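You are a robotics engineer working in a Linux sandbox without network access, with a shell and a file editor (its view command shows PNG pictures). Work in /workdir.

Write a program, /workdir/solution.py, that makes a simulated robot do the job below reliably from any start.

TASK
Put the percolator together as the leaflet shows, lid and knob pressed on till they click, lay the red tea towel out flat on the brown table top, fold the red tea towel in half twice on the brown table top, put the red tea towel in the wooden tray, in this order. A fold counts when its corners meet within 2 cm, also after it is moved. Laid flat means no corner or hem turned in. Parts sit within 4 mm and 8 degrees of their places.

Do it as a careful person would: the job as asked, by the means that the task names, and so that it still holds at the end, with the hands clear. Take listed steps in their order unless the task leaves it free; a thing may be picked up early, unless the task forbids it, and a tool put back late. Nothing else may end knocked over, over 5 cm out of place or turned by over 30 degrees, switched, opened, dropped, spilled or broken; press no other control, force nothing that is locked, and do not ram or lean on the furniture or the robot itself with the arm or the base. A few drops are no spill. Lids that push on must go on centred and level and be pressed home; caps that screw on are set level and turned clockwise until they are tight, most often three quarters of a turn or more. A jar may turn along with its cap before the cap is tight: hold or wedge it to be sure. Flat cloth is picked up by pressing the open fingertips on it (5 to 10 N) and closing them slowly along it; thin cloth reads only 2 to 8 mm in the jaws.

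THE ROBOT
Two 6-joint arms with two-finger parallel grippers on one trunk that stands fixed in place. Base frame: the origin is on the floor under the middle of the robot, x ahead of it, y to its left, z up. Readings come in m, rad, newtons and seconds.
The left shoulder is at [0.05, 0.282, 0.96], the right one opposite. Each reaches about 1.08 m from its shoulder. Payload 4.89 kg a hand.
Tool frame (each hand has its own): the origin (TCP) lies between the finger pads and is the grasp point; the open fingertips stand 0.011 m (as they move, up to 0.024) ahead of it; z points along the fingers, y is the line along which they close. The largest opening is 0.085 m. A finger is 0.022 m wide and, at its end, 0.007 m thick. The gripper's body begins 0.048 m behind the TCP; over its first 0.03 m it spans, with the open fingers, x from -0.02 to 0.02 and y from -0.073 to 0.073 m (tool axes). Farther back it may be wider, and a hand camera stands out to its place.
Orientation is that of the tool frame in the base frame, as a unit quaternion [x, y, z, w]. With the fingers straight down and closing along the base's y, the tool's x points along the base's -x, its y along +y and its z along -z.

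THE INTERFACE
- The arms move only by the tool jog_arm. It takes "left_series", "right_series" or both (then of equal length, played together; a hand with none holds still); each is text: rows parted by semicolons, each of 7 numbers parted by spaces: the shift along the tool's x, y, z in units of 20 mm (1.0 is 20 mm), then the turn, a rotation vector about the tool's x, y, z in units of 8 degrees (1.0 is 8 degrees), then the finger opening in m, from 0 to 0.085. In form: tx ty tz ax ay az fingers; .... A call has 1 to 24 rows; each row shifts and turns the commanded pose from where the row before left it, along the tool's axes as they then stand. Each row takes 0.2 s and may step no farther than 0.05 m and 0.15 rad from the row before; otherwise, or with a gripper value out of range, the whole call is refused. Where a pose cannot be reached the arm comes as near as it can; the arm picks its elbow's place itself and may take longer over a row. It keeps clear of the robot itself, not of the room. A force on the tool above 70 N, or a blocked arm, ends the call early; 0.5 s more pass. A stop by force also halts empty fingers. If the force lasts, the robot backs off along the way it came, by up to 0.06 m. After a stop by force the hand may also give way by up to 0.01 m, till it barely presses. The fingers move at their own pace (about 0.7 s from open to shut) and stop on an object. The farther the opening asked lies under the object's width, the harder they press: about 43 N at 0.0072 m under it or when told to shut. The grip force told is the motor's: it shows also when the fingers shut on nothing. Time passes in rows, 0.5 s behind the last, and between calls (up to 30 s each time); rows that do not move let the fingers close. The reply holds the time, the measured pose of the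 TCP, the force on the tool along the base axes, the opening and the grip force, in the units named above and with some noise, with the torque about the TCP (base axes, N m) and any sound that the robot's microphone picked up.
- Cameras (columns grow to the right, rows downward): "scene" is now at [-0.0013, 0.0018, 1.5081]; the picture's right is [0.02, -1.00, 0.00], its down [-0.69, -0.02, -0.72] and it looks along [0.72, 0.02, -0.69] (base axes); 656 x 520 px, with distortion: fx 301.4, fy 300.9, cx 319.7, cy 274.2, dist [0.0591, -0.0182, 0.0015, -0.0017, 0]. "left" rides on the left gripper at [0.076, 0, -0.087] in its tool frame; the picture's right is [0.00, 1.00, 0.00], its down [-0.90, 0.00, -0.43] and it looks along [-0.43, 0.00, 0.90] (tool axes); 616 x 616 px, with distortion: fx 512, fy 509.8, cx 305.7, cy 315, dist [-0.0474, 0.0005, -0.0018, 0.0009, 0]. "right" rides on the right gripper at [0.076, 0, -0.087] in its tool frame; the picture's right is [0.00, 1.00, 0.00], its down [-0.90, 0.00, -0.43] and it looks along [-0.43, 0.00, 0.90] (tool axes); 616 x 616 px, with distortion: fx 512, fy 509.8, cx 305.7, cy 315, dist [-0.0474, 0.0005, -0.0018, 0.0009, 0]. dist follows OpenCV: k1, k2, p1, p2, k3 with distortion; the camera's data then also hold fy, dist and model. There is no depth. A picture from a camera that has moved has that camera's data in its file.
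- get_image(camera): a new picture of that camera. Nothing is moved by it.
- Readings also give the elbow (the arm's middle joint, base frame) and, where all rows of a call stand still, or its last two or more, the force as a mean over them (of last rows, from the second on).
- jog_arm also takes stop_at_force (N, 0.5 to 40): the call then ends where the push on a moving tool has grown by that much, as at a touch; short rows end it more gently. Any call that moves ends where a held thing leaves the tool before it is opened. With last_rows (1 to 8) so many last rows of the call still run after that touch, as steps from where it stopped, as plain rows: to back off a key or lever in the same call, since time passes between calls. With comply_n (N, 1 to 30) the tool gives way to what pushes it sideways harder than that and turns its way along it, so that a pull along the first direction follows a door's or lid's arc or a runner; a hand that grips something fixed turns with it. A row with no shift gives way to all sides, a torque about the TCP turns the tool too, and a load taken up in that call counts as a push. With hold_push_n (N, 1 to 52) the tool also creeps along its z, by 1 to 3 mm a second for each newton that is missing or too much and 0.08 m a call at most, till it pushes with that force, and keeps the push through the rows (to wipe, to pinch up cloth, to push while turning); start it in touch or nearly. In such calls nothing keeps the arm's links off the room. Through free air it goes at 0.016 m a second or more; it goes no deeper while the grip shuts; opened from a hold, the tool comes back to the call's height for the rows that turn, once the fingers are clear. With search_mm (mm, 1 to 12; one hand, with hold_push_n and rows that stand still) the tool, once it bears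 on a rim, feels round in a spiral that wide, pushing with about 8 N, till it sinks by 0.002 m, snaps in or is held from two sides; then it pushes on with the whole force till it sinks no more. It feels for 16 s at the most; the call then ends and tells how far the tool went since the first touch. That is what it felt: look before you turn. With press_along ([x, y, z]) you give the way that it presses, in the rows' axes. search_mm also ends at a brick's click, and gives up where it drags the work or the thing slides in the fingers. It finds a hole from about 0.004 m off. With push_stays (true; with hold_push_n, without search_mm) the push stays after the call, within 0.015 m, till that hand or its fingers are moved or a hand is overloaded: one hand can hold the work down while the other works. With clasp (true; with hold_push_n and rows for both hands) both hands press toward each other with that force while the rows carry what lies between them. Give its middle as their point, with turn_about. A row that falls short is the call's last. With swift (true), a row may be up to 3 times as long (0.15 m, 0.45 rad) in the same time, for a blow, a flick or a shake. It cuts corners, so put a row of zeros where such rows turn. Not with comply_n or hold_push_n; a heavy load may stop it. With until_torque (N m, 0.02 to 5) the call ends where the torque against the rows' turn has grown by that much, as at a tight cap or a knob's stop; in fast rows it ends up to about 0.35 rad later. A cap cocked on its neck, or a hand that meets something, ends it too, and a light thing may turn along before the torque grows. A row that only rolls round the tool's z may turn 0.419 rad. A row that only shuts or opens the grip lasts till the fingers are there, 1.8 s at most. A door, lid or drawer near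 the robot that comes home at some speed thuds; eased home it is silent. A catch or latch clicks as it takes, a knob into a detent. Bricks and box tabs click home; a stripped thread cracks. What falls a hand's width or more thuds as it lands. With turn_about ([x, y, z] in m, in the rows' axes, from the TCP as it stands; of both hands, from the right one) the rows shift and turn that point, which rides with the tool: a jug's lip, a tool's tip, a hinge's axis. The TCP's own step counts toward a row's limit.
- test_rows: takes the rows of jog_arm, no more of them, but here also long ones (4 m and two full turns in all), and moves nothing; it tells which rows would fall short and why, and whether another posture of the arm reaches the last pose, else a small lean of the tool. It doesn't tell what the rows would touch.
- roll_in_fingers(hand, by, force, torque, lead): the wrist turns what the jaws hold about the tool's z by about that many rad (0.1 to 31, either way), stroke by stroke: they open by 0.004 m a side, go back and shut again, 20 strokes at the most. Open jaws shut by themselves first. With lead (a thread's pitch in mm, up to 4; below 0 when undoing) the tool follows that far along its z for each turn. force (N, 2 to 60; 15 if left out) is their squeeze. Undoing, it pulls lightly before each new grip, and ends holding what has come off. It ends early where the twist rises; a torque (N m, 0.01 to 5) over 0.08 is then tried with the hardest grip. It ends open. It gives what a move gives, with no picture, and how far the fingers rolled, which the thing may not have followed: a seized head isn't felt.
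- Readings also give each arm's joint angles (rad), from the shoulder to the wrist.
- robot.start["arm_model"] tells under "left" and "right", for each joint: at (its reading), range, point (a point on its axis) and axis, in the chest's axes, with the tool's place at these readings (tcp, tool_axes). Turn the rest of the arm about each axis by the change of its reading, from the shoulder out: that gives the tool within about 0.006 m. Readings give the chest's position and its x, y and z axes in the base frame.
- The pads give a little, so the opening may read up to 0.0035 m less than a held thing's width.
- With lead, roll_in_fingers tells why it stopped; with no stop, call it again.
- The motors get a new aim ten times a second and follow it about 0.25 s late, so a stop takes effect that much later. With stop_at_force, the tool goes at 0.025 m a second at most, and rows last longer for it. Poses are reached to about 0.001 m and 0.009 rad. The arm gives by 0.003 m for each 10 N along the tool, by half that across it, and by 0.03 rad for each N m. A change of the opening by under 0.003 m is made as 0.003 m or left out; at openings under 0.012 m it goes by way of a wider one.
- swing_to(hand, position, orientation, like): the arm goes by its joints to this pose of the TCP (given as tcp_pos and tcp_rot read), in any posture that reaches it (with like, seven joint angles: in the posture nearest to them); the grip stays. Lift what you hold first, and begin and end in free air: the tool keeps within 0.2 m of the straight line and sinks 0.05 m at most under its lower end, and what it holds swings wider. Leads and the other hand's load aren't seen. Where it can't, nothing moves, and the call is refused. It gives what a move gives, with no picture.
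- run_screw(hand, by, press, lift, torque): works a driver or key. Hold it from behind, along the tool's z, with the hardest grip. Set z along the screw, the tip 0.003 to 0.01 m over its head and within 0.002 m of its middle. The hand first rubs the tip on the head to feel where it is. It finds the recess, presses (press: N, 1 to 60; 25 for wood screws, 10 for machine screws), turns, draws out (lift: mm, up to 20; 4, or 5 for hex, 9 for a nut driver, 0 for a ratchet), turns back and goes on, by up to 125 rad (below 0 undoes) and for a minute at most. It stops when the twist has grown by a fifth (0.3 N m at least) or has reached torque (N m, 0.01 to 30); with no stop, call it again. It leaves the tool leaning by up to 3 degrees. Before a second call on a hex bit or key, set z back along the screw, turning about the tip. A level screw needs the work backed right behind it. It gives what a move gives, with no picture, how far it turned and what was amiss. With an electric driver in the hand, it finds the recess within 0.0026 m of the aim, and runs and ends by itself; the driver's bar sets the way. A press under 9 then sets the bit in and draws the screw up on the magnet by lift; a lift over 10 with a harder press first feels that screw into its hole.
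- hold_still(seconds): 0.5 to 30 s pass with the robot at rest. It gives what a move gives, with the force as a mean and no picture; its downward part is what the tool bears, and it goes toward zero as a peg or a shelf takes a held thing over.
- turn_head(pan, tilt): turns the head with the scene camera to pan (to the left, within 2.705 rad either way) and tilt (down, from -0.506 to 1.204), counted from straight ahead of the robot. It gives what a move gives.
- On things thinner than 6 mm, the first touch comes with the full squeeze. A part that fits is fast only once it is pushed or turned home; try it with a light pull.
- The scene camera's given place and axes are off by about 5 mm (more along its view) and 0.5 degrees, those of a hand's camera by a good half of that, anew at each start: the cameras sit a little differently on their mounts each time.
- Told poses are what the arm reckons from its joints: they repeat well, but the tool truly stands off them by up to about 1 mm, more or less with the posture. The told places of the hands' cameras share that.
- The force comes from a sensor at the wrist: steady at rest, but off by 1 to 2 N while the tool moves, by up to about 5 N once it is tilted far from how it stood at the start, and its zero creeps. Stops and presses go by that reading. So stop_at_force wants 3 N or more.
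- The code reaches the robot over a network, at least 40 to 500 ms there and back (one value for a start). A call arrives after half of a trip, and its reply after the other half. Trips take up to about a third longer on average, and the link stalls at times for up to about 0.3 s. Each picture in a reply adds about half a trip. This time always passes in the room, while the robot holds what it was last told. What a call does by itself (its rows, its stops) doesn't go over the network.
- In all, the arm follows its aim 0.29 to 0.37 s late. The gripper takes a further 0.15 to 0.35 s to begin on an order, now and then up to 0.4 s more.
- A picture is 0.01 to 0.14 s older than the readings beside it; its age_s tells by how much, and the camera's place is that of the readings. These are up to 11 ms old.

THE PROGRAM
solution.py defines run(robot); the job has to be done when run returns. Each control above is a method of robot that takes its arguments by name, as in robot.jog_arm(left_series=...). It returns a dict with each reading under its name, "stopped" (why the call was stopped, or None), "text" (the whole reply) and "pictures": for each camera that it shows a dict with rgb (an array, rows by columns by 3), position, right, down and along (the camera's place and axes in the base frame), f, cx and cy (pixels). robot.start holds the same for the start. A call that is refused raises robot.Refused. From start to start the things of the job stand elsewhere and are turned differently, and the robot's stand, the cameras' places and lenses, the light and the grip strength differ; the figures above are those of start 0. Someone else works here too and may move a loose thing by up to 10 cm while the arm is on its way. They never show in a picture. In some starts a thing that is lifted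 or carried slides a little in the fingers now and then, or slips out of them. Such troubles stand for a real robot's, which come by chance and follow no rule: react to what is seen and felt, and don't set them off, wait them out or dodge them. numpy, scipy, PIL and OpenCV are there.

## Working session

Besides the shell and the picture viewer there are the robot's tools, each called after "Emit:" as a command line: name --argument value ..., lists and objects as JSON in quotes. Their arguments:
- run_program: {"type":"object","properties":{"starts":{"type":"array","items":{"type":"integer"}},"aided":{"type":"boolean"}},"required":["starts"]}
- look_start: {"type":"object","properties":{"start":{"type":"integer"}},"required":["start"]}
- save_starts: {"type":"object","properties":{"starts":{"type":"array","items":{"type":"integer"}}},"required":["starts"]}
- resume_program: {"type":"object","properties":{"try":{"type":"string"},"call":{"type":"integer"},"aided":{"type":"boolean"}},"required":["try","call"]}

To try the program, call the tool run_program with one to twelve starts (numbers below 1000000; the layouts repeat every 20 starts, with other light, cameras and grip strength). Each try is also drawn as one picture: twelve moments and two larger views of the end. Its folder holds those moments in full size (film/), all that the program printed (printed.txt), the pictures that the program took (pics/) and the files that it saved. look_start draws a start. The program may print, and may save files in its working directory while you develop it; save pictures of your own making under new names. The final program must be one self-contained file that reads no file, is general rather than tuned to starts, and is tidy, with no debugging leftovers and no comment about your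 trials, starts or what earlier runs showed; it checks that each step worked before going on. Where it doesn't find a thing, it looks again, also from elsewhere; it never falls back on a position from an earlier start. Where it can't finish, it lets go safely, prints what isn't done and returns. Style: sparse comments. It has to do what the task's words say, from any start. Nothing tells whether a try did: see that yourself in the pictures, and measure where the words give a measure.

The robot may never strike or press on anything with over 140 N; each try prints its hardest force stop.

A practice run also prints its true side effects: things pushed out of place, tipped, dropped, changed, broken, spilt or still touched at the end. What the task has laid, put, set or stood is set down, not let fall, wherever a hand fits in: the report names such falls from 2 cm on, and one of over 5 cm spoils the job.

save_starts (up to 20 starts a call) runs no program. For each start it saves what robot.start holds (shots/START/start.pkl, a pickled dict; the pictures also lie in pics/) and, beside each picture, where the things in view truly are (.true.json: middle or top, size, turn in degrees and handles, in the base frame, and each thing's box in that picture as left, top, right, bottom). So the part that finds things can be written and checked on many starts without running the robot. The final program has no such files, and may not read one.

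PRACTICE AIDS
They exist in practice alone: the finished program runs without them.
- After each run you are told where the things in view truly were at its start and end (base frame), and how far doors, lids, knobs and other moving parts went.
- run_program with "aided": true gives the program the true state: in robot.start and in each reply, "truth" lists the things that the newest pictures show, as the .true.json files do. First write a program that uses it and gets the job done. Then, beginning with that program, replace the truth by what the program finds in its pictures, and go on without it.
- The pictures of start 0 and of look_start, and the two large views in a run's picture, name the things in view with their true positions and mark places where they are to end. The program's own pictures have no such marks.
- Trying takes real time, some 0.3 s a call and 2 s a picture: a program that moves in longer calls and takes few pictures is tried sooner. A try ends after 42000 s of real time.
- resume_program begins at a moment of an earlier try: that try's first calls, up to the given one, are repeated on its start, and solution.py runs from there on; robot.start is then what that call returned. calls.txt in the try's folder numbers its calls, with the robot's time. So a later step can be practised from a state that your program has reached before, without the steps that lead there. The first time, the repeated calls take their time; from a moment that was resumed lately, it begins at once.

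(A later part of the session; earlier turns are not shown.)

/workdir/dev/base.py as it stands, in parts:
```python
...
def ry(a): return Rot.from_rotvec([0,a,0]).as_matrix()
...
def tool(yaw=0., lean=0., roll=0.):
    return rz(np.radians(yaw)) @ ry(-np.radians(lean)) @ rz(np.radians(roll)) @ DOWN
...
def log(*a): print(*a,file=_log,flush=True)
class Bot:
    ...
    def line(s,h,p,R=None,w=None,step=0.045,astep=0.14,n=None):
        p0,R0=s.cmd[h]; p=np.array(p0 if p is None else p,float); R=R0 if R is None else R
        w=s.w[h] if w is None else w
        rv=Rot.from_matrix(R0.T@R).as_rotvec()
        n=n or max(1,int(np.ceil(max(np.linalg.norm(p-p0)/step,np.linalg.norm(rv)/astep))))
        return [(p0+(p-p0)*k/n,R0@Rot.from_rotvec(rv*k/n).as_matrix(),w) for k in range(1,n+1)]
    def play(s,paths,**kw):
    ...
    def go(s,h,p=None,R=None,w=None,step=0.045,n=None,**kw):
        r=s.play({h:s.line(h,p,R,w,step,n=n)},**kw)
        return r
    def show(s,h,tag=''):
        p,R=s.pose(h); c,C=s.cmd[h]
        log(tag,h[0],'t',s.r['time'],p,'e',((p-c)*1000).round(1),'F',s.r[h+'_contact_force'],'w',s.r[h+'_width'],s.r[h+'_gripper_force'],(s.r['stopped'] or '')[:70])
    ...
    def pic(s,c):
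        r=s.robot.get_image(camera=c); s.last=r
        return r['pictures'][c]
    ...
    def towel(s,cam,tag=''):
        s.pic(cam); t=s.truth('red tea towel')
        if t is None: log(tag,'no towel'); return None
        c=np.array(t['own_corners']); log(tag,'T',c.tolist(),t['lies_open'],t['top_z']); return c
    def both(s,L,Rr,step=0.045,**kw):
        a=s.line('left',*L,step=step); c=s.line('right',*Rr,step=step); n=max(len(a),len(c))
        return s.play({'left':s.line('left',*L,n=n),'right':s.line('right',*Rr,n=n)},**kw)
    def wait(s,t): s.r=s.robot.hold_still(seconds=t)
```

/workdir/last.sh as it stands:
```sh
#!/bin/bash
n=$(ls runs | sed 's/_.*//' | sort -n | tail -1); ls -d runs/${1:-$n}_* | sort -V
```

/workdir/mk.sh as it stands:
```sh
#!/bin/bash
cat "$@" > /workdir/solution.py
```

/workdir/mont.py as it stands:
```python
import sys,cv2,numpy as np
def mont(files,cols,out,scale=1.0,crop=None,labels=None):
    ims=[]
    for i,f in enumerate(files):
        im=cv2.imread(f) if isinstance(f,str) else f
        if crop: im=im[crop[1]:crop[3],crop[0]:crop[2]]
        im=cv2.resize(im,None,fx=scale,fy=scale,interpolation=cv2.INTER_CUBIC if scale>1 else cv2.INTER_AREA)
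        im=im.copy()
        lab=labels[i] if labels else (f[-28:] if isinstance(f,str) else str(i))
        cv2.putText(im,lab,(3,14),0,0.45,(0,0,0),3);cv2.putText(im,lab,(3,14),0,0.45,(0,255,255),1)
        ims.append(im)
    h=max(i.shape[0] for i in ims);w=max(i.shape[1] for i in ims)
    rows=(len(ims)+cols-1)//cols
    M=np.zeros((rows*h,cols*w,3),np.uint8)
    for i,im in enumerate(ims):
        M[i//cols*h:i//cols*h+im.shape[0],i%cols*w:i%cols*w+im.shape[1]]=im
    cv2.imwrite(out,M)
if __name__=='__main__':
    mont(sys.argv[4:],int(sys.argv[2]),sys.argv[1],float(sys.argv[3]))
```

View /workdir/v/a.png

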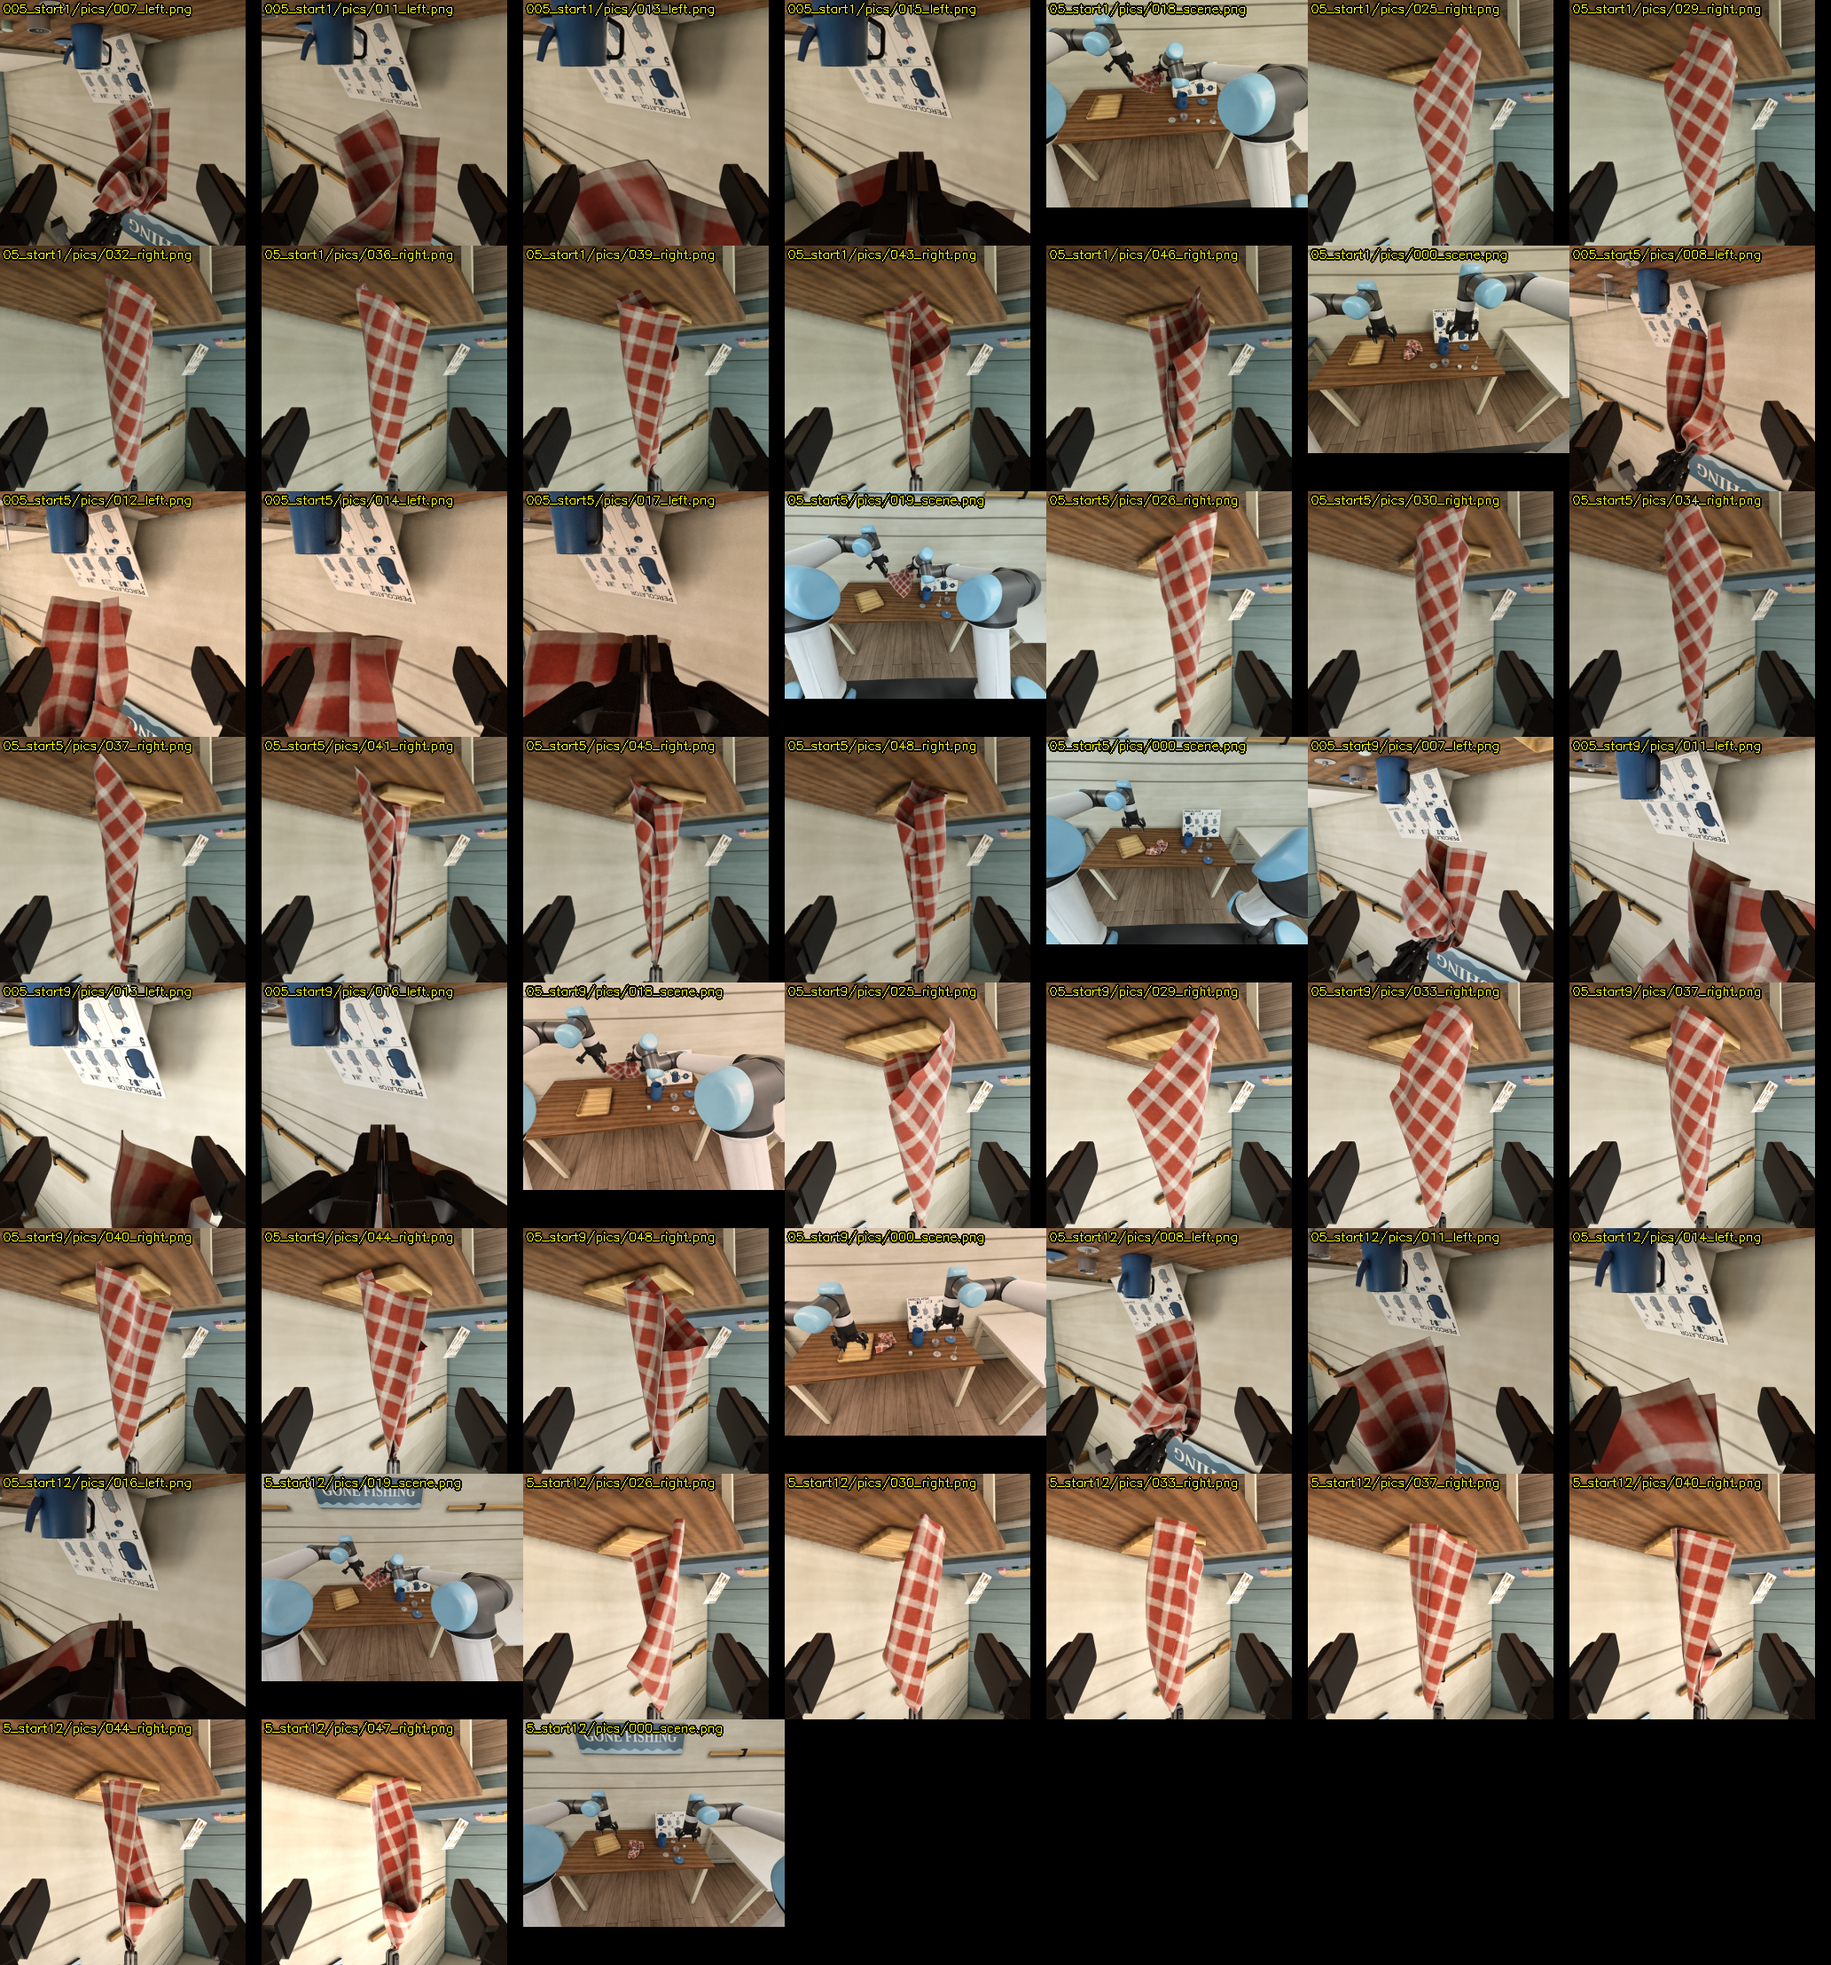

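```bash
cd /workdir; cat > truthlib.py <<'E'
import json,numpy as np
def truth(i):
    t={}
    for c in ['scene','left','right']:
        for th in json.load(open(f'/workdir/shots/{i%20}/pics/000_{c}.true.json'))['things']:
            t.setdefault(th['name'],th)
    return t
E
cat > t2.py <<'E'
from truthlib import *
def R(a): a=np.radians(a); return np.array([[np.cos(a),-np.sin(a)],[np.sin(a),np.cos(a)]])
for i in range(20):
    t=truth(i); pot=t['percolator pot']; tr=t['wooden tray inside']
    P=[np.array(pot['centre'][:2])+0.05*np.array([np.cos(a),np.sin(a)]) for a in np.linspace(0,6.28,30)]
    P+=[np.array(pot['centre'][:2])+R(pot['yaw'])@[s,0] for s in np.linspace(-0.085,0.085,9)]
    T=[np.array(tr['top'][:2])+R(tr['yaw'])@[a*0.11,b*0.145] for a in np.linspace(-1,1,15) for b in np.linspace(-1,1,15)]
    P=np.array(P);T=np.array(T); out=[]
    for ang in(0,15,-15,30,-30,60,-60,75,-75,90):
        best=(-1,)
        ext=np.abs(R(ang))@[0.185,0.13]
        cx=0.62+ext[0]
        for cy in np.arange(-0.1,0.3,0.005):
            c=np.array([cx,cy]); m=[]
            for Q in(P,T):
                d=np.abs((Q-c)@R(ang))-[0.185,0.13]
                m.append((np.linalg.norm(np.maximum(d,0),axis=1)+np.minimum(d.max(1),0)).min())
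            if min(m)>best[0]: best=(min(m),cy)
        out.append('%3d@%3d'%(best[0]*1000,best[1]*100))
    print(i,*out,'| tray ymin %.2f  pot ymax %.2f'%(T[T[:,0]<0.89][:,1].min(),P[:,1].max()))
E
python3 t2.py
```

```text
0 115@  9 103@  7  77@  9  81@  6  42@  9  39@  8  45@  7  40@  9  58@  7  62@  9 | tray ymin 0.34  pot ymax -0.15
1 104@ 13  90@ 11  79@ 13  62@ 10  43@ 13  16@ 12  27@ 11  30@ 14  45@ 11  49@ 13 | tray ymin 0.36  pot ymax -0.10
2  48@ 10  36@  8  46@ 12  12@  7  31@ 13   0@ 12  -2@ 10   1@ 12   1@ 10   4@ 12 | tray ymin 0.30  pot ymax -0.07
3  43@  7  31@  4  19@  7  15@  2 -14@  6   6@  2 -14@  4   8@  3  -9@  4  17@  4 | tray ymin 0.25  pot ymax -0.11
4  70@  5  59@  2  73@  8  47@  2  42@  9  32@  6  30@  5  34@  8  38@  5  41@  7 | tray ymin 0.30  pot ymax -0.15
5  37@  8  45@  8  19@  9  39@  9  -8@  8 -12@  6 -15@  8 -10@  7  -9@  7   1@  7 | tray ymin 0.26  pot ymax -0.08
6 108@ 10  81@  9 127@ 11  51@ 11 118@ 12  65@ 13  50@ 13  76@ 13  65@ 12  81@ 12 | tray ymin 0.40  pot ymax -0.14
7  39@  9  27@  7  38@ 11   5@  6  25@ 12   5@  9  -5@  9   1@ 10  -4@  8   1@  7 | tray ymin 0.28  pot ymax -0.08
8 126@  6 120@  6 111@  6  89@  5  80@  7  38@  6  41@  5  58@  7  65@  5  71@  6 | tray ymin 0.32  pot ymax -0.20
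9   8@  8  -6@  6 -16@  7 -23@  5 -36@  6 -38@  5 -51@  7 -38@  5 -46@  6 -24@  6 | tray ymin 0.22  pot ymax -0.06
10  72@  4  56@  2  78@  7  43@  3  69@ 10  33@  9  35@  7  31@  8  44@  6  47@  7 | tray ymin 0.32  pot ymax -0.16
11  84@ 12 102@ 12  49@ 12  90@ 11  12@ 12  40@  9  41@ 10  28@  9  48@ 11  49@ 10 | tray ymin 0.33  pot ymax -0.09
12  57@  7  56@  6  44@  9  37@  6  16@ 10   0@  7   0@  6   1@  9   1@  5   5@  7 | tray ymin 0.27  pot ymax -0.11
13  45@ 12  29@ 11  46@ 13   3@ 11  26@ 13 -18@ 14 -19@ 13  -8@ 14  -5@ 12  -1@ 13 | tray ymin 0.31  pot ymax -0.05
14  61@  5  45@  2  48@  6  22@  2  10@  6   0@  4  -2@  4   2@  6  10@  3  15@  6 | tray ymin 0.26  pot ymax -0.14
15 102@  8  82@  8  80@  6  44@  8  61@  5  18@  7  13@  8  29@  7  36@  7  47@  8 | tray ymin 0.31  pot ymax -0.15
16   5@  6   1@  7  -2@  6 -17@  8 -19@  5 -61@  7 -61@  6 -56@  7 -53@  6 -49@  6 | tray ymin 0.20  pot ymax -0.07
17  55@ 10  39@  7  17@ 10  17@  6  -5@  9 -10@  8 -12@  8 -12@ 10  -1@  8   3@ 10 | tray ymin 0.29  pot ymax -0.09
18  62@ 13  53@ 10  51@ 15  33@  8   8@ 15  10@ 12  11@ 11  19@ 14  18@ 11  27@ 12 | tray ymin 0.34  pot ymax -0.06
19  77@ 16  77@ 16  61@ 16  55@ 16  33@ 16   2@ 14   7@ 15   6@ 17  22@ 15  22@ 16 | tray ymin 0.37  pot ymax -0.04
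```

```bash
cd /workdir
cat > dev/e5.py <<'E'
def pinch(b,h,xy,R,w0,push=7,n=6):
    b.go(h,[*xy,0.80],R,w0)
    b.go(h,[*xy,0.772])
    b.go(h,[*xy,0.752],step=0.005,stop_at_force=4); b.show(h,'touch')
    p,R=b.cmd[h]
    b.play({h:[(p,R,w0)]*2+[(p,R,w0*(1-k/n)) for k in range(1,n+1)]+[(p,R,0)]*2},hold_push_n=push); b.show(h,'pinch')
def airgrab(b,h,o,cam):
    s=1 if h=='left' else -1
    b.wait(0.5)
    k=b.towel(cam,'hang'); i=k[:,2].argmin(); p=b.cmd[o][0]
    tip=np.array([0.76,0.14,0.89]); R=tool(-45*s,75)
    b.play({h:b.line(h,tip-R[:,2]*0.12,R,0.07),o:b.line(o,p+tip-k[i])})
    b.wait(0.5)
    k=b.towel(cam,'pre')
    b.go(h,k[i]+[0,0,0.014]-R[:,2]*0.006)
    b.go(h,w=0,n=1); b.show(h,'air'); b.pic(h)
    D=np.linalg.norm(b.cmd['left'][0]-b.cmd['right'][0]); log('D',D)
    return i,D
def lay(b,yl,yr,H,x1=0.66):
    RL,RR=tool(0,35,-90),tool(0,35,90)
    x0=x1+H+0.05
    b.both(([x0,yl,0.765+H],RL),([x0,yr,0.765+H],RR)); b.wait(0.5); b.towel('scene','sheet')
    b.both(([x0-0.09,yl,0.765+H-0.07],RL),([x0-0.09,yr,0.765+H-0.07],RR),step=0.03)
    b.both(([x1,yl,0.785],RL),([x1,yr,0.785],RR),step=0.03)
def run(robot):
    b=Bot(robot)
    t=b.truth('red tea towel',robot.start); c=np.array(t['centre']); k=np.array(t['own_corners'])
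    ty=b.truth('wooden tray inside',robot.start); a=np.radians(ty['yaw']); ymax=ty['top'][1]-0.11*abs(np.sin(a))-0.145*abs(np.cos(a))-0.03
    g=k[0]*0.55+c*0.45
    b.both(([0.55,0.38,1.05],tool(-30,40)),([g[0],g[1],0.84],tool(20,20),0.06))
    b.go('right',[g[0],g[1],0.773])
    b.go('right',w=0.0,n=1); b.show('right')
    b.both(([0.56,0.33,0.98],tool(-45,75)),([0.76,0.12,1.18],tool(25,45)))
    A,D=airgrab(b,'left','right','left')
    e=np.array([0.45,-0.9,0]); e/=np.linalg.norm(e)
    pl=np.array([0.72,0.18,1.12])
    b.both((pl,tool(-55,20)),(pl+e*min(D*0.85,0.25),tool(20,50)))
    b.go('right',w=0.085,n=1)
    b.go('right',b.cmd['right'][0]-b.cmd['right'][1][:,2]*0.08)
    b.both(([0.76,0.16,1.34],tool(-40,45)),([0.56,-0.08,0.98],tool(45,75)))
    C,D=airgrab(b,'right','left','right')
    RL,RR=tool(0,35,-90),tool(0,35,90)
    m=np.array([0.78,ymax-0.2,1.12]); d=D*0.95
    b.both((m+[0,0.15,0.15],tool(-20,40,-45)),(m-[0,0.15,0.08],tool(25,55,45)))
    lay(b,ymax,ymax-d,0.2)
    b.go('right',w=0.04,n=1)
    b.go('right',b.cmd['right'][0]+[-0.03,0,0.08])
    b.go('right',[0.68,ymax-0.26,1.02],tool(0,0),0.085)
    k=b.towel('right','tri')
    o=[j for j in range(4) if j not in(A,(A+2)%4)]; j=max(o,key=lambda j:np.linalg.norm(k[j]-k[A]))
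    L=np.linalg.norm(k[j]-k[A]); u=(k[A]-k[j])[:2]/L; n=np.array([u[1],-u[0]]); 
    if n@(k[(A+2)%4]-k[j])[:2]<0: n=-n
    log('A',A,'j',j,'L',L,u,n)
    R=tool(np.degrees(np.arctan2(u[1],u[0])),0); R=ry(-np.radians(10))@R
    b.go('right',[*k[j,:2],0.86],R,0.036); b.pic('right')
    pinch(b,'right',k[j,:2]+u*0.016+n*0.012,R,0.036); b.pic('right')
    b.both((b.cmd['left'][0]+[0.03,0,0.1],None),(b.cmd['right'][0]+[-0.02,0,0.1],None)); b.pic('right')
    L-=0.03
    b.both(([0.8,ymax,1.1],RL),([0.8,ymax-L,1.1],RR))
    lay(b,ymax,ymax-L,0.25)
    b.both((None,None,0.04),(None,None,0.04))
    b.both((b.cmd['left'][0]+[-0.04,0,0.06],None),(b.cmd['right'][0]+[-0.04,0,0.06],None))
    b.both(([0.66,ymax-0.17,1.07],tool(0,0),0.085),([0.6,-0.3,1.0],tool(0,0),0.085))
    b.towel('left','flat')
E
./mk.sh dev/base.py dev/e5.py
```

```text
(no output)
```

Emit:
run_program --starts '[1,19,11,12,8,2]' --aided true

```text
start 1: the program crashed; ended at 54 s after 40 calls; force stops 0; side effects: perc towel is still touched; picture: runs/006_start1/film.png
truly, at the start (base frame, m): percolator pot middle [0.89, -0.154, 0.802], turned 15.0 degrees; pump stem middle [0.679, -0.368, 0.798], turned 80.0 degrees; grounds basket middle [0.731, -0.15, 0.759], turned -109.0 degrees; spreader disc middle [0.725, -0.057, 0.747], turned 97.0 degrees; percolator lid middle [0.926, -0.351, 0.754], turned 108.0 degrees; lid knob middle [0.683, -0.253, 0.753], turned 30.0 degrees; red tea towel middle [0.915, 0.123, 0.758], its own corners [[0.814, 0.126, 0.741], [0.916, 0.17, 0.741], [1.091, 0.172, 0.741], [0.908, 0.026, 0.741]], 29% lying open; brown table top top [0.91, 0.1, 0.74], turned -90.0 degrees; wooden tray inside top [0.926, 0.482, 0.744], turned -87.0 degrees
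truly, at the end (base frame, m): percolator pot middle [0.89, -0.154, 0.802], turned 15.0 degrees; pump stem middle [0.679, -0.368, 0.798], turned 80.0 degrees; grounds basket middle [0.731, -0.15, 0.759], turned -109.0 degrees; spreader disc middle [0.798, 0.008, 0.747], turned 93.0 degrees; percolator lid middle [0.926, -0.351, 0.754], turned 108.0 degrees; red tea towel middle [0.801, 0.29, 0.76], its own corners [[0.889, 0.353, 0.741], [0.758, 0.23, 0.741], [0.848, 0.341, 0.742], [0.675, 0.345, 0.766]], 23% lying open; brown table top top [0.91, 0.1, 0.74], turned -90.0 degrees; wooden tray inside top [0.926, 0.482, 0.744], turned -87.0 degrees; wooden tray middle [0.926, 0.482, 0.755], turned -87.0 degrees
Traceback (most recent call last):
  File "solution.py", line 121, in run
    pinch(b,'right',k[j,:2]+u*0.016+n*0.012,R,0.036); b.pic('right')
    ~~~~~^^^^^^^^^^^^^^^^^^^^^^^^^^^^^^^^^^^^^^^^^^^
  File "solution.py", line 69, in pinch
    b.go(h,[*xy,0.752],step=0.005,stop_at_force=4); b.show(h,'touch')
    ~~~~^^^^^^^^^^^^^^^^^^^^^^^^^^^^^^^^^^^^^^^^^^
  File "solution.py", line 45, in go
    r=s.play({h:s.line(h,p,R,w,step,n=n)},**kw)
  File "solution.py", line 36, in play
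    s.r=s.robot.jog_arm(**a,**kw)
        ~~~~~~~~~~~~~~~^^^^^^^^^^
Refused: row 1 steps farther than a row can; nothing moved

start 19: the program ran to its end; ended at 96 s after 53 calls; force stops 0; side effects: none; picture: runs/006_start19/film.png
truly, at the start (base frame, m): percolator pot middle [0.89, -0.126, 0.802], turned -76.0 degrees; pump stem middle [0.736, -0.314, 0.798], turned -31.0 degrees; grounds basket middle [0.647, -0.228, 0.759], turned 76.0 degrees; spreader disc middle [0.738, -0.066, 0.747], turned 42.0 degrees; percolator lid middle [0.903, -0.369, 0.754], turned 58.0 degrees; lid knob middle [0.816, -0.265, 0.753], turned 61.0 degrees; red tea towel middle [0.872, 0.203, 0.757], its own corners [[0.776, 0.202, 0.741], [0.86, 0.259, 0.743], [1.03, 0.262, 0.741], [0.875, 0.087, 0.741]], 31% lying open; brown table top top [0.91, 0.15, 0.74], turned -90.0 degrees; wooden tray inside top [0.9, 0.527, 0.744], turned -69.0 degrees
truly, at the end (base frame, m): percolator pot middle [0.89, -0.126, 0.802], turned -76.0 degrees; pump stem middle [0.736, -0.314, 0.798], turned -31.0 degrees; grounds basket middle [0.647, -0.228, 0.759], turned 76.0 degrees; spreader disc middle [0.738, -0.066, 0.747], turned 42.0 degrees; percolator lid middle [0.903, -0.369, 0.754], turned 58.0 degrees; lid knob middle [0.816, -0.265, 0.753], turned 61.0 degrees; red tea towel middle [0.738, 0.187, 0.747], its own corners [[0.69, -0.005, 0.741], [0.698, -0.01, 0.749], [0.635, 0.342, 0.789], [0.664, 0.353, 0.753]], 47% lying open; brown table top top [0.91, 0.15, 0.74], turned -90.0 degrees; wooden tray inside top [0.9, 0.527, 0.744], turned -69.0 degrees

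start 11: the program crashed; ended at 57 s after 40 calls; force stops 0; side effects: perc towel is still touched; picture: runs/006_start11/film.png
truly, at the start (base frame, m): percolator pot middle [0.921, -0.179, 0.802], turned -97.0 degrees; pump stem middle [0.909, -0.452, 0.798], turned 116.0 degrees; grounds basket middle [0.693, -0.081, 0.759], turned 110.0 degrees; spreader disc middle [0.773, -0.213, 0.747], turned 10.0 degrees; percolator lid middle [0.697, -0.339, 0.754], turned 51.0 degrees; lid knob middle [0.869, -0.349, 0.753], turned -65.0 degrees; red tea towel middle [0.848, 0.126, 0.759], its own corners [[0.757, 0.124, 0.742], [0.832, 0.183, 0.741], [0.994, 0.192, 0.741], [0.831, 0.051, 0.742]], 27% lying open; wooden tray inside top [0.825, 0.487, 0.744], turned -70.0 degrees
truly, at the end (base frame, m): percolator pot middle [0.921, -0.179, 0.802], turned -97.0 degrees; pump stem middle [0.909, -0.452, 0.798], turned 116.0 degrees; grounds basket middle [0.669, -0.081, 0.759], turned 106.0 degrees; spreader disc middle [0.773, -0.213, 0.747], turned 10.0 degrees; lid knob middle [0.869, -0.349, 0.753], turned -65.0 degrees; red tea towel middle [0.83, 0.27, 0.76], its own corners [[0.766, 0.279, 0.741], [0.888, 0.238, 0.743], [0.827, 0.308, 0.741], [0.668, 0.317, 0.775]], 36% lying open; brown table top top [0.91, 0.1, 0.74], turned -90.0 degrees; wooden tray middle [0.825, 0.487, 0.755], turned -70.0 degrees
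Traceback (most recent call last):
  File "solution.py", line 121, in run
    pinch(b,'right',k[j,:2]+u*0.016+n*0.012,R,0.036); b.pic('right')
    ~~~~~^^^^^^^^^^^^^^^^^^^^^^^^^^^^^^^^^^^^^^^^^^^
  File "solution.py", line 69, in pinch
    b.go(h,[*xy,0.752],step=0.005,stop_at_force=4); b.show(h,'touch')
    ~~~~^^^^^^^^^^^^^^^^^^^^^^^^^^^^^^^^^^^^^^^^^^
  File "solution.py", line 45, in go
    r=s.play({h:s.line(h,p,R,w,step,n=n)},**kw)
  File "solution.py", line 36, in play
    s.r=s.robot.jog_arm(**a,**kw)
        ~~~~~~~~~~~~~~~^^^^^^^^^^
Refused: row 1 steps farther than a row can; nothing moved

start 12: the program crashed; ended at 56 s after 40 calls; force stops 0; side effects: perc towel is still touched; picture: runs/006_start12/film.png
truly, at the start (base frame, m): percolator pot middle [0.906, -0.162, 0.802], turned -8.0 degrees; pump stem middle [0.942, -0.294, 0.798], turned 150.0 degrees; grounds basket middle [0.794, -0.286, 0.759], turned 161.0 degrees; spreader disc middle [0.751, -0.18, 0.747], turned -73.0 degrees; percolator lid middle [0.683, -0.287, 0.754], turned -166.0 degrees; lid knob middle [0.848, -0.389, 0.753], turned 48.0 degrees; red tea towel middle [0.842, 0.127, 0.758], its own corners [[0.746, 0.125, 0.744], [0.837, 0.179, 0.747], [0.995, 0.202, 0.741], [0.849, 0.03, 0.742]], 30% lying open; brown table top top [0.91, 0.1, 0.74], turned -90.0 degrees; wooden tray inside top [0.938, 0.429, 0.744], turned -63.0 degrees; wooden tray middle [0.938, 0.429, 0.755], turned -63.0 degrees
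truly, at the end (base frame, m): percolator pot middle [0.906, -0.162, 0.802], turned -8.0 degrees; grounds basket middle [0.794, -0.286, 0.759], turned 161.0 degrees; spreader disc middle [0.751, -0.18, 0.747], turned -73.0 degrees; lid knob middle [0.848, -0.389, 0.753], turned 48.0 degrees; red tea towel middle [0.824, 0.192, 0.765], its own corners [[0.929, 0.214, 0.745], [0.756, 0.117, 0.741], [0.849, 0.236, 0.775], [0.675, 0.243, 0.763]], 24% lying open; brown table top top [0.91, 0.1, 0.74], turned -90.0 degrees; wooden tray inside top [0.938, 0.429, 0.744], turned -63.0 degrees; wooden tray middle [0.938, 0.429, 0.755], turned -63.0 degrees
Traceback (most recent call last):
  File "solution.py", line 121, in run
    pinch(b,'right',k[j,:2]+u*0.016+n*0.012,R,0.036); b.pic('right')
    ~~~~~^^^^^^^^^^^^^^^^^^^^^^^^^^^^^^^^^^^^^^^^^^^
  File "solution.py", line 69, in pinch
    b.go(h,[*xy,0.752],step=0.005,stop_at_force=4); b.show(h,'touch')
    ~~~~^^^^^^^^^^^^^^^^^^^^^^^^^^^^^^^^^^^^^^^^^^
  File "solution.py", line 45, in go
    r=s.play({h:s.line(h,p,R,w,step,n=n)},**kw)
  File "solution.py", line 36, in play
    s.r=s.robot.jog_arm(**a,**kw)
        ~~~~~~~~~~~~~~~^^^^^^^^^^
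Refused: row 1 steps farther than a row can; nothing moved

start 8: the program crashed; ended at 62 s after 40 calls; force stops 0; side effects: perc towel is still touched; picture: runs/006_start8/film.png
truly, at the start (base frame, m): percolator pot middle [0.866, -0.246, 0.802], turned -1.0 degrees; pump stem middle [0.714, -0.256, 0.798], turned -77.0 degrees; grounds basket middle [0.877, -0.37, 0.759], turned -123.0 degrees; spreader disc middle [0.79, -0.059, 0.747], turned 1.0 degrees; percolator lid middle [0.699, -0.406, 0.754], turned 78.0 degrees; lid knob middle [0.887, -0.125, 0.753], turned -153.0 degrees; red tea towel middle [0.833, 0.127, 0.758], its own corners [[0.733, 0.104, 0.741], [0.827, 0.166, 0.742], [0.99, 0.211, 0.741], [0.86, 0.016, 0.741]], 31% lying open; brown table top top [0.91, 0.1, 0.74], turned -90.0 degrees; wooden tray inside top [0.937, 0.469, 0.744], turned -72.0 degrees
truly, at the end (base frame, m): percolator pot middle [0.866, -0.246, 0.802], turned -1.0 degrees; grounds basket middle [0.877, -0.37, 0.759], turned -123.0 degrees; spreader disc middle [0.79, -0.059, 0.747], turned 1.0 degrees; percolator lid middle [0.699, -0.406, 0.754], turned 78.0 degrees; lid knob middle [0.887, -0.125, 0.753], turned -153.0 degrees; red tea towel middle [0.8, 0.27, 0.762], its own corners [[0.937, 0.259, 0.741], [0.802, 0.312, 0.741], [0.67, 0.3, 0.773], [0.644, 0.269, 0.801]], 26% lying open; brown table top top [0.91, 0.1, 0.74], turned -90.0 degrees; wooden tray inside top [0.937, 0.469, 0.744], turned -72.0 degrees; wooden tray middle [0.937, 0.469, 0.755], turned -72.0 degrees
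Traceback (most recent call last):
  File "solution.py", line 121, in run
    pinch(b,'right',k[j,:2]+u*0.016+n*0.012,R,0.036); b.pic('right')
    ~~~~~^^^^^^^^^^^^^^^^^^^^^^^^^^^^^^^^^^^^^^^^^^^
  File "solution.py", line 69, in pinch
    b.go(h,[*xy,0.752],step=0.005,stop_at_force=4); b.show(h,'touch')
    ~~~~^^^^^^^^^^^^^^^^^^^^^^^^^^^^^^^^^^^^^^^^^^
  File "solution.py", line 45, in go
    r=s.play({h:s.line(h,p,R,w,step,n=n)},**kw)
  File "solution.py", line 36, in play
    s.r=s.robot.jog_arm(**a,**kw)
        ~~~~~~~~~~~~~~~^^^^^^^^^^
Refused: row 1 steps farther than a row can; nothing moved

start 2: the program ran to its end; ended at 89 s after 53 calls; force stops 0; side effects: none; picture: runs/006_start2/film.png
truly, at the start (base frame, m): percolator pot middle [0.853, -0.156, 0.802], turned 73.0 degrees; pump stem middle [0.789, -0.314, 0.798], turned -2.0 degrees; grounds basket middle [0.666, -0.345, 0.759], turned -71.0 degrees; spreader disc middle [0.729, -0.121, 0.747], turned 3.0 degrees; percolator lid middle [0.767, -0.409, 0.754], turned 93.0 degrees; lid knob middle [0.695, -0.249, 0.753], turned 179.0 degrees; red tea towel middle [0.868, 0.134, 0.762], its own corners [[0.782, 0.153, 0.741], [0.883, 0.175, 0.741], [1.019, 0.17, 0.742], [0.856, 0.062, 0.741]], 21% lying open; wooden tray inside top [0.845, 0.449, 0.744], turned -118.0 degrees
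truly, at the end (base frame, m): percolator pot middle [0.793, -0.157, 0.785], turned 94.0 degrees; pump stem middle [0.789, -0.314, 0.798], turned -2.0 degrees; grounds basket middle [0.666, -0.345, 0.759], turned -71.0 degrees; spreader disc middle [0.728, -0.122, 0.747], turned 4.0 degrees; percolator lid middle [0.767, -0.409, 0.754], turned 93.0 degrees; lid knob middle [0.695, -0.249, 0.753], turned 179.0 degrees; red tea towel middle [0.783, 0.231, 0.755], its own corners [[0.642, 0.251, 0.741], [0.866, 0.307, 0.781], [0.722, 0.076, 0.741], [0.866, 0.182, 0.741]], 33% lying open; brown table top top [0.91, 0.1, 0.74], turned -90.0 degrees; wooden tray inside top [0.845, 0.449, 0.744], turned -118.0 degrees
```

```bash
cd /workdir; for d in $(./last.sh); do echo $d; cat $d/log.txt | grep -E '^(!!|D|A|flat|pinch|tri)' | cut -c1-170; done;  python3 mont.py v/a.png 7 0.42 $(for d in $(./last.sh); do ls $d/pics/*.png | grep -v 000_ | tail -7; done)
```

```text
runs/006_start1
D 0.23266178806245363
D 0.34242807368180017
tri T [[0.889, 0.353, 0.741], [0.758, 0.23, 0.741], [0.848, 0.341, 0.742], [0.675, 0.345, 0.766]] 0.23 0.805
A 3 j 0 L 0.21560380330597137 [-0.9926 -0.0371] [ 0.0371 -0.9926]
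!! 50.4 ['right hand out of reach, approached as far as the arm can: row 9 (row 9: joint 3 at its end (1 is at the shoulder); short by 0.01 m and 0.07 rad)']
!! 51.5 ['right hand out of reach, approached as far as the arm can: row 1 (row 1: joint 3 at its end (1 is at the shoulder); short by 0.011 m and 0.07 rad)']
!! 52.3 ['right hand out of reach, approached as far as the arm can: row 1 (row 1: joint 3 at its end (1 is at the shoulder); short by 0.041 m and 0.0 rad)']
!! 53.5 ['right hand out of reach, approached as far as the arm can: row 2 (row 2: joint 3 at its end (1 is at the shoulder); short by 0.005 m and 0.0 rad)']
runs/006_start2
D 0.12736323056454085
D 0.4359248495429609
tri T [[0.674, 0.257, 0.766], [0.903, 0.15, 0.742], [0.71, -0.19, 0.749], [0.82, -0.082, 0.741]] 0.61 0.787
A 0 j 3 L 0.36994864508469283 [-0.3946  0.9163] [-0.9163 -0.3946]
pinch r t 68.9 [ 0.8051 -0.0721  0.7658] e [0. 0. 0.] F [0.5, 0.4, 1.7] w 0.0 41.7 stopped in row 8 (right hand): the held thing left the tool; the comma
flat T [[0.642, 0.251, 0.741], [0.866, 0.307, 0.781], [0.722, 0.076, 0.741], [0.866, 0.182, 0.741]] 0.33 0.8
runs/006_start8
D 0.24013566309439197
D 0.34563351398238945
tri T [[0.937, 0.259, 0.741], [0.802, 0.312, 0.741], [0.67, 0.3, 0.773], [0.644, 0.269, 0.801]] 0.26 0.806
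A 2 j 1 L 0.13635248439247452 [-0.9681 -0.088 ] [ 0.088  -0.9681]
!! 58.4 ['right hand out of reach, approached as far as the arm can: row 15 (row 15: joint 3 at its end (1 is at the shoulder); short by 0.014 m and 0.105 rad)']
!! 59.6 ['right hand out of reach, approached as far as the arm can: row 1 (row 1: joint 3 at its end (1 is at the shoulder); short by 0.01 m and 0.07 rad)']
!! 60.6 ['right hand out of reach, approached as far as the arm can: row 1 (row 1: joint 3 at its end (1 is at the shoulder); short by 0.031 m and 0.0 rad)']
!! 62.2 ['right hand out of reach, approached as far as the arm can: row 4 (row 4: joint 3 at its end (1 is at the shoulder); short by 0.006 m and 0.0 rad)']
runs/006_start11
D 0.2398152690713679
D 0.419696679689834
tri T [[0.766, 0.279, 0.741], [0.888, 0.238, 0.743], [0.827, 0.308, 0.741], [0.668, 0.317, 0.775]] 0.36 0.799
A 3 j 2 L 0.1628434831364153 [-0.9764  0.0553] [-0.0553 -0.9764]
!! 53.3 ['right hand out of reach, approached as far as the arm can: row 11 (row 11: joint 3 at its end (1 is at the shoulder); short by 0.016 m and 0.14 rad)']
!! 54.4 ['right hand out of reach, approached as far as the arm can: row 1 (row 1: joint 3 at its end (1 is at the shoulder); short by 0.009 m and 0.07 rad)']
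!! 55.3 ['right hand out of reach, approached as far as the arm can: row 1 (row 1: joint 3 at its end (1 is at the shoulder); short by 0.03 m and 0.0 rad)']
!! 56.6 ['right hand out of reach, approached as far as the arm can: row 3 (row 3: joint 3 at its end (1 is at the shoulder); short by 0.006 m and 0.0 rad)']
runs/006_start12
D 0.23941163707667307
D 0.3768352961165725
tri T [[0.929, 0.214, 0.745], [0.756, 0.117, 0.741], [0.849, 0.236, 0.775], [0.675, 0.243, 0.763]] 0.24 0.829
A 3 j 0 L 0.25628304664959795 [-0.9911  0.1132] [-0.1132 -0.9911]
!! 52.6 ['right hand out of reach, approached as far as the arm can: row 12 (row 12: joint 3 at its end (1 is at the shoulder); short by 0.018 m and 0.14 rad)']
!! 53.7 ['right hand out of reach, approached as far as the arm can: row 1 (row 1: joint 3 at its end (1 is at the shoulder); short by 0.011 m and 0.07 rad)']
!! 54.7 ['right hand out of reach, approached as far as the arm can: row 1 (row 1: joint 3 at its end (1 is at the shoulder); short by 0.04 m and 0.0 rad)']
!! 56.2 ['right hand out of reach, approached as far as the arm can: row 3 (row 3: joint 3 at its end (1 is at the shoulder); short by 0.006 m and 0.0 rad)']
runs/006_start19
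D 0.23908240397401606
D 0.3513144808191392
tri T [[0.65, 0.01, 0.741], [0.667, 0.011, 0.753], [0.65, 0.339, 0.799], [0.674, 0.352, 0.766]] 0.45 0.801
A 3 j 0 L 0.3437513636336589 [0.0698 0.9949] [ 0.9949 -0.0698]
pinch r t 74.5 [0.664  0.0249 0.7655] e [0. 0. 0.] F [-1.5, 1.0, 7.8] w 0.0013 37.8 
flat T [[0.69, -0.005, 0.741], [0.698, -0.01, 0.749], [0.635, 0.342, 0.789], [0.664, 0.353, 0.753]] 0.47 0.789
```

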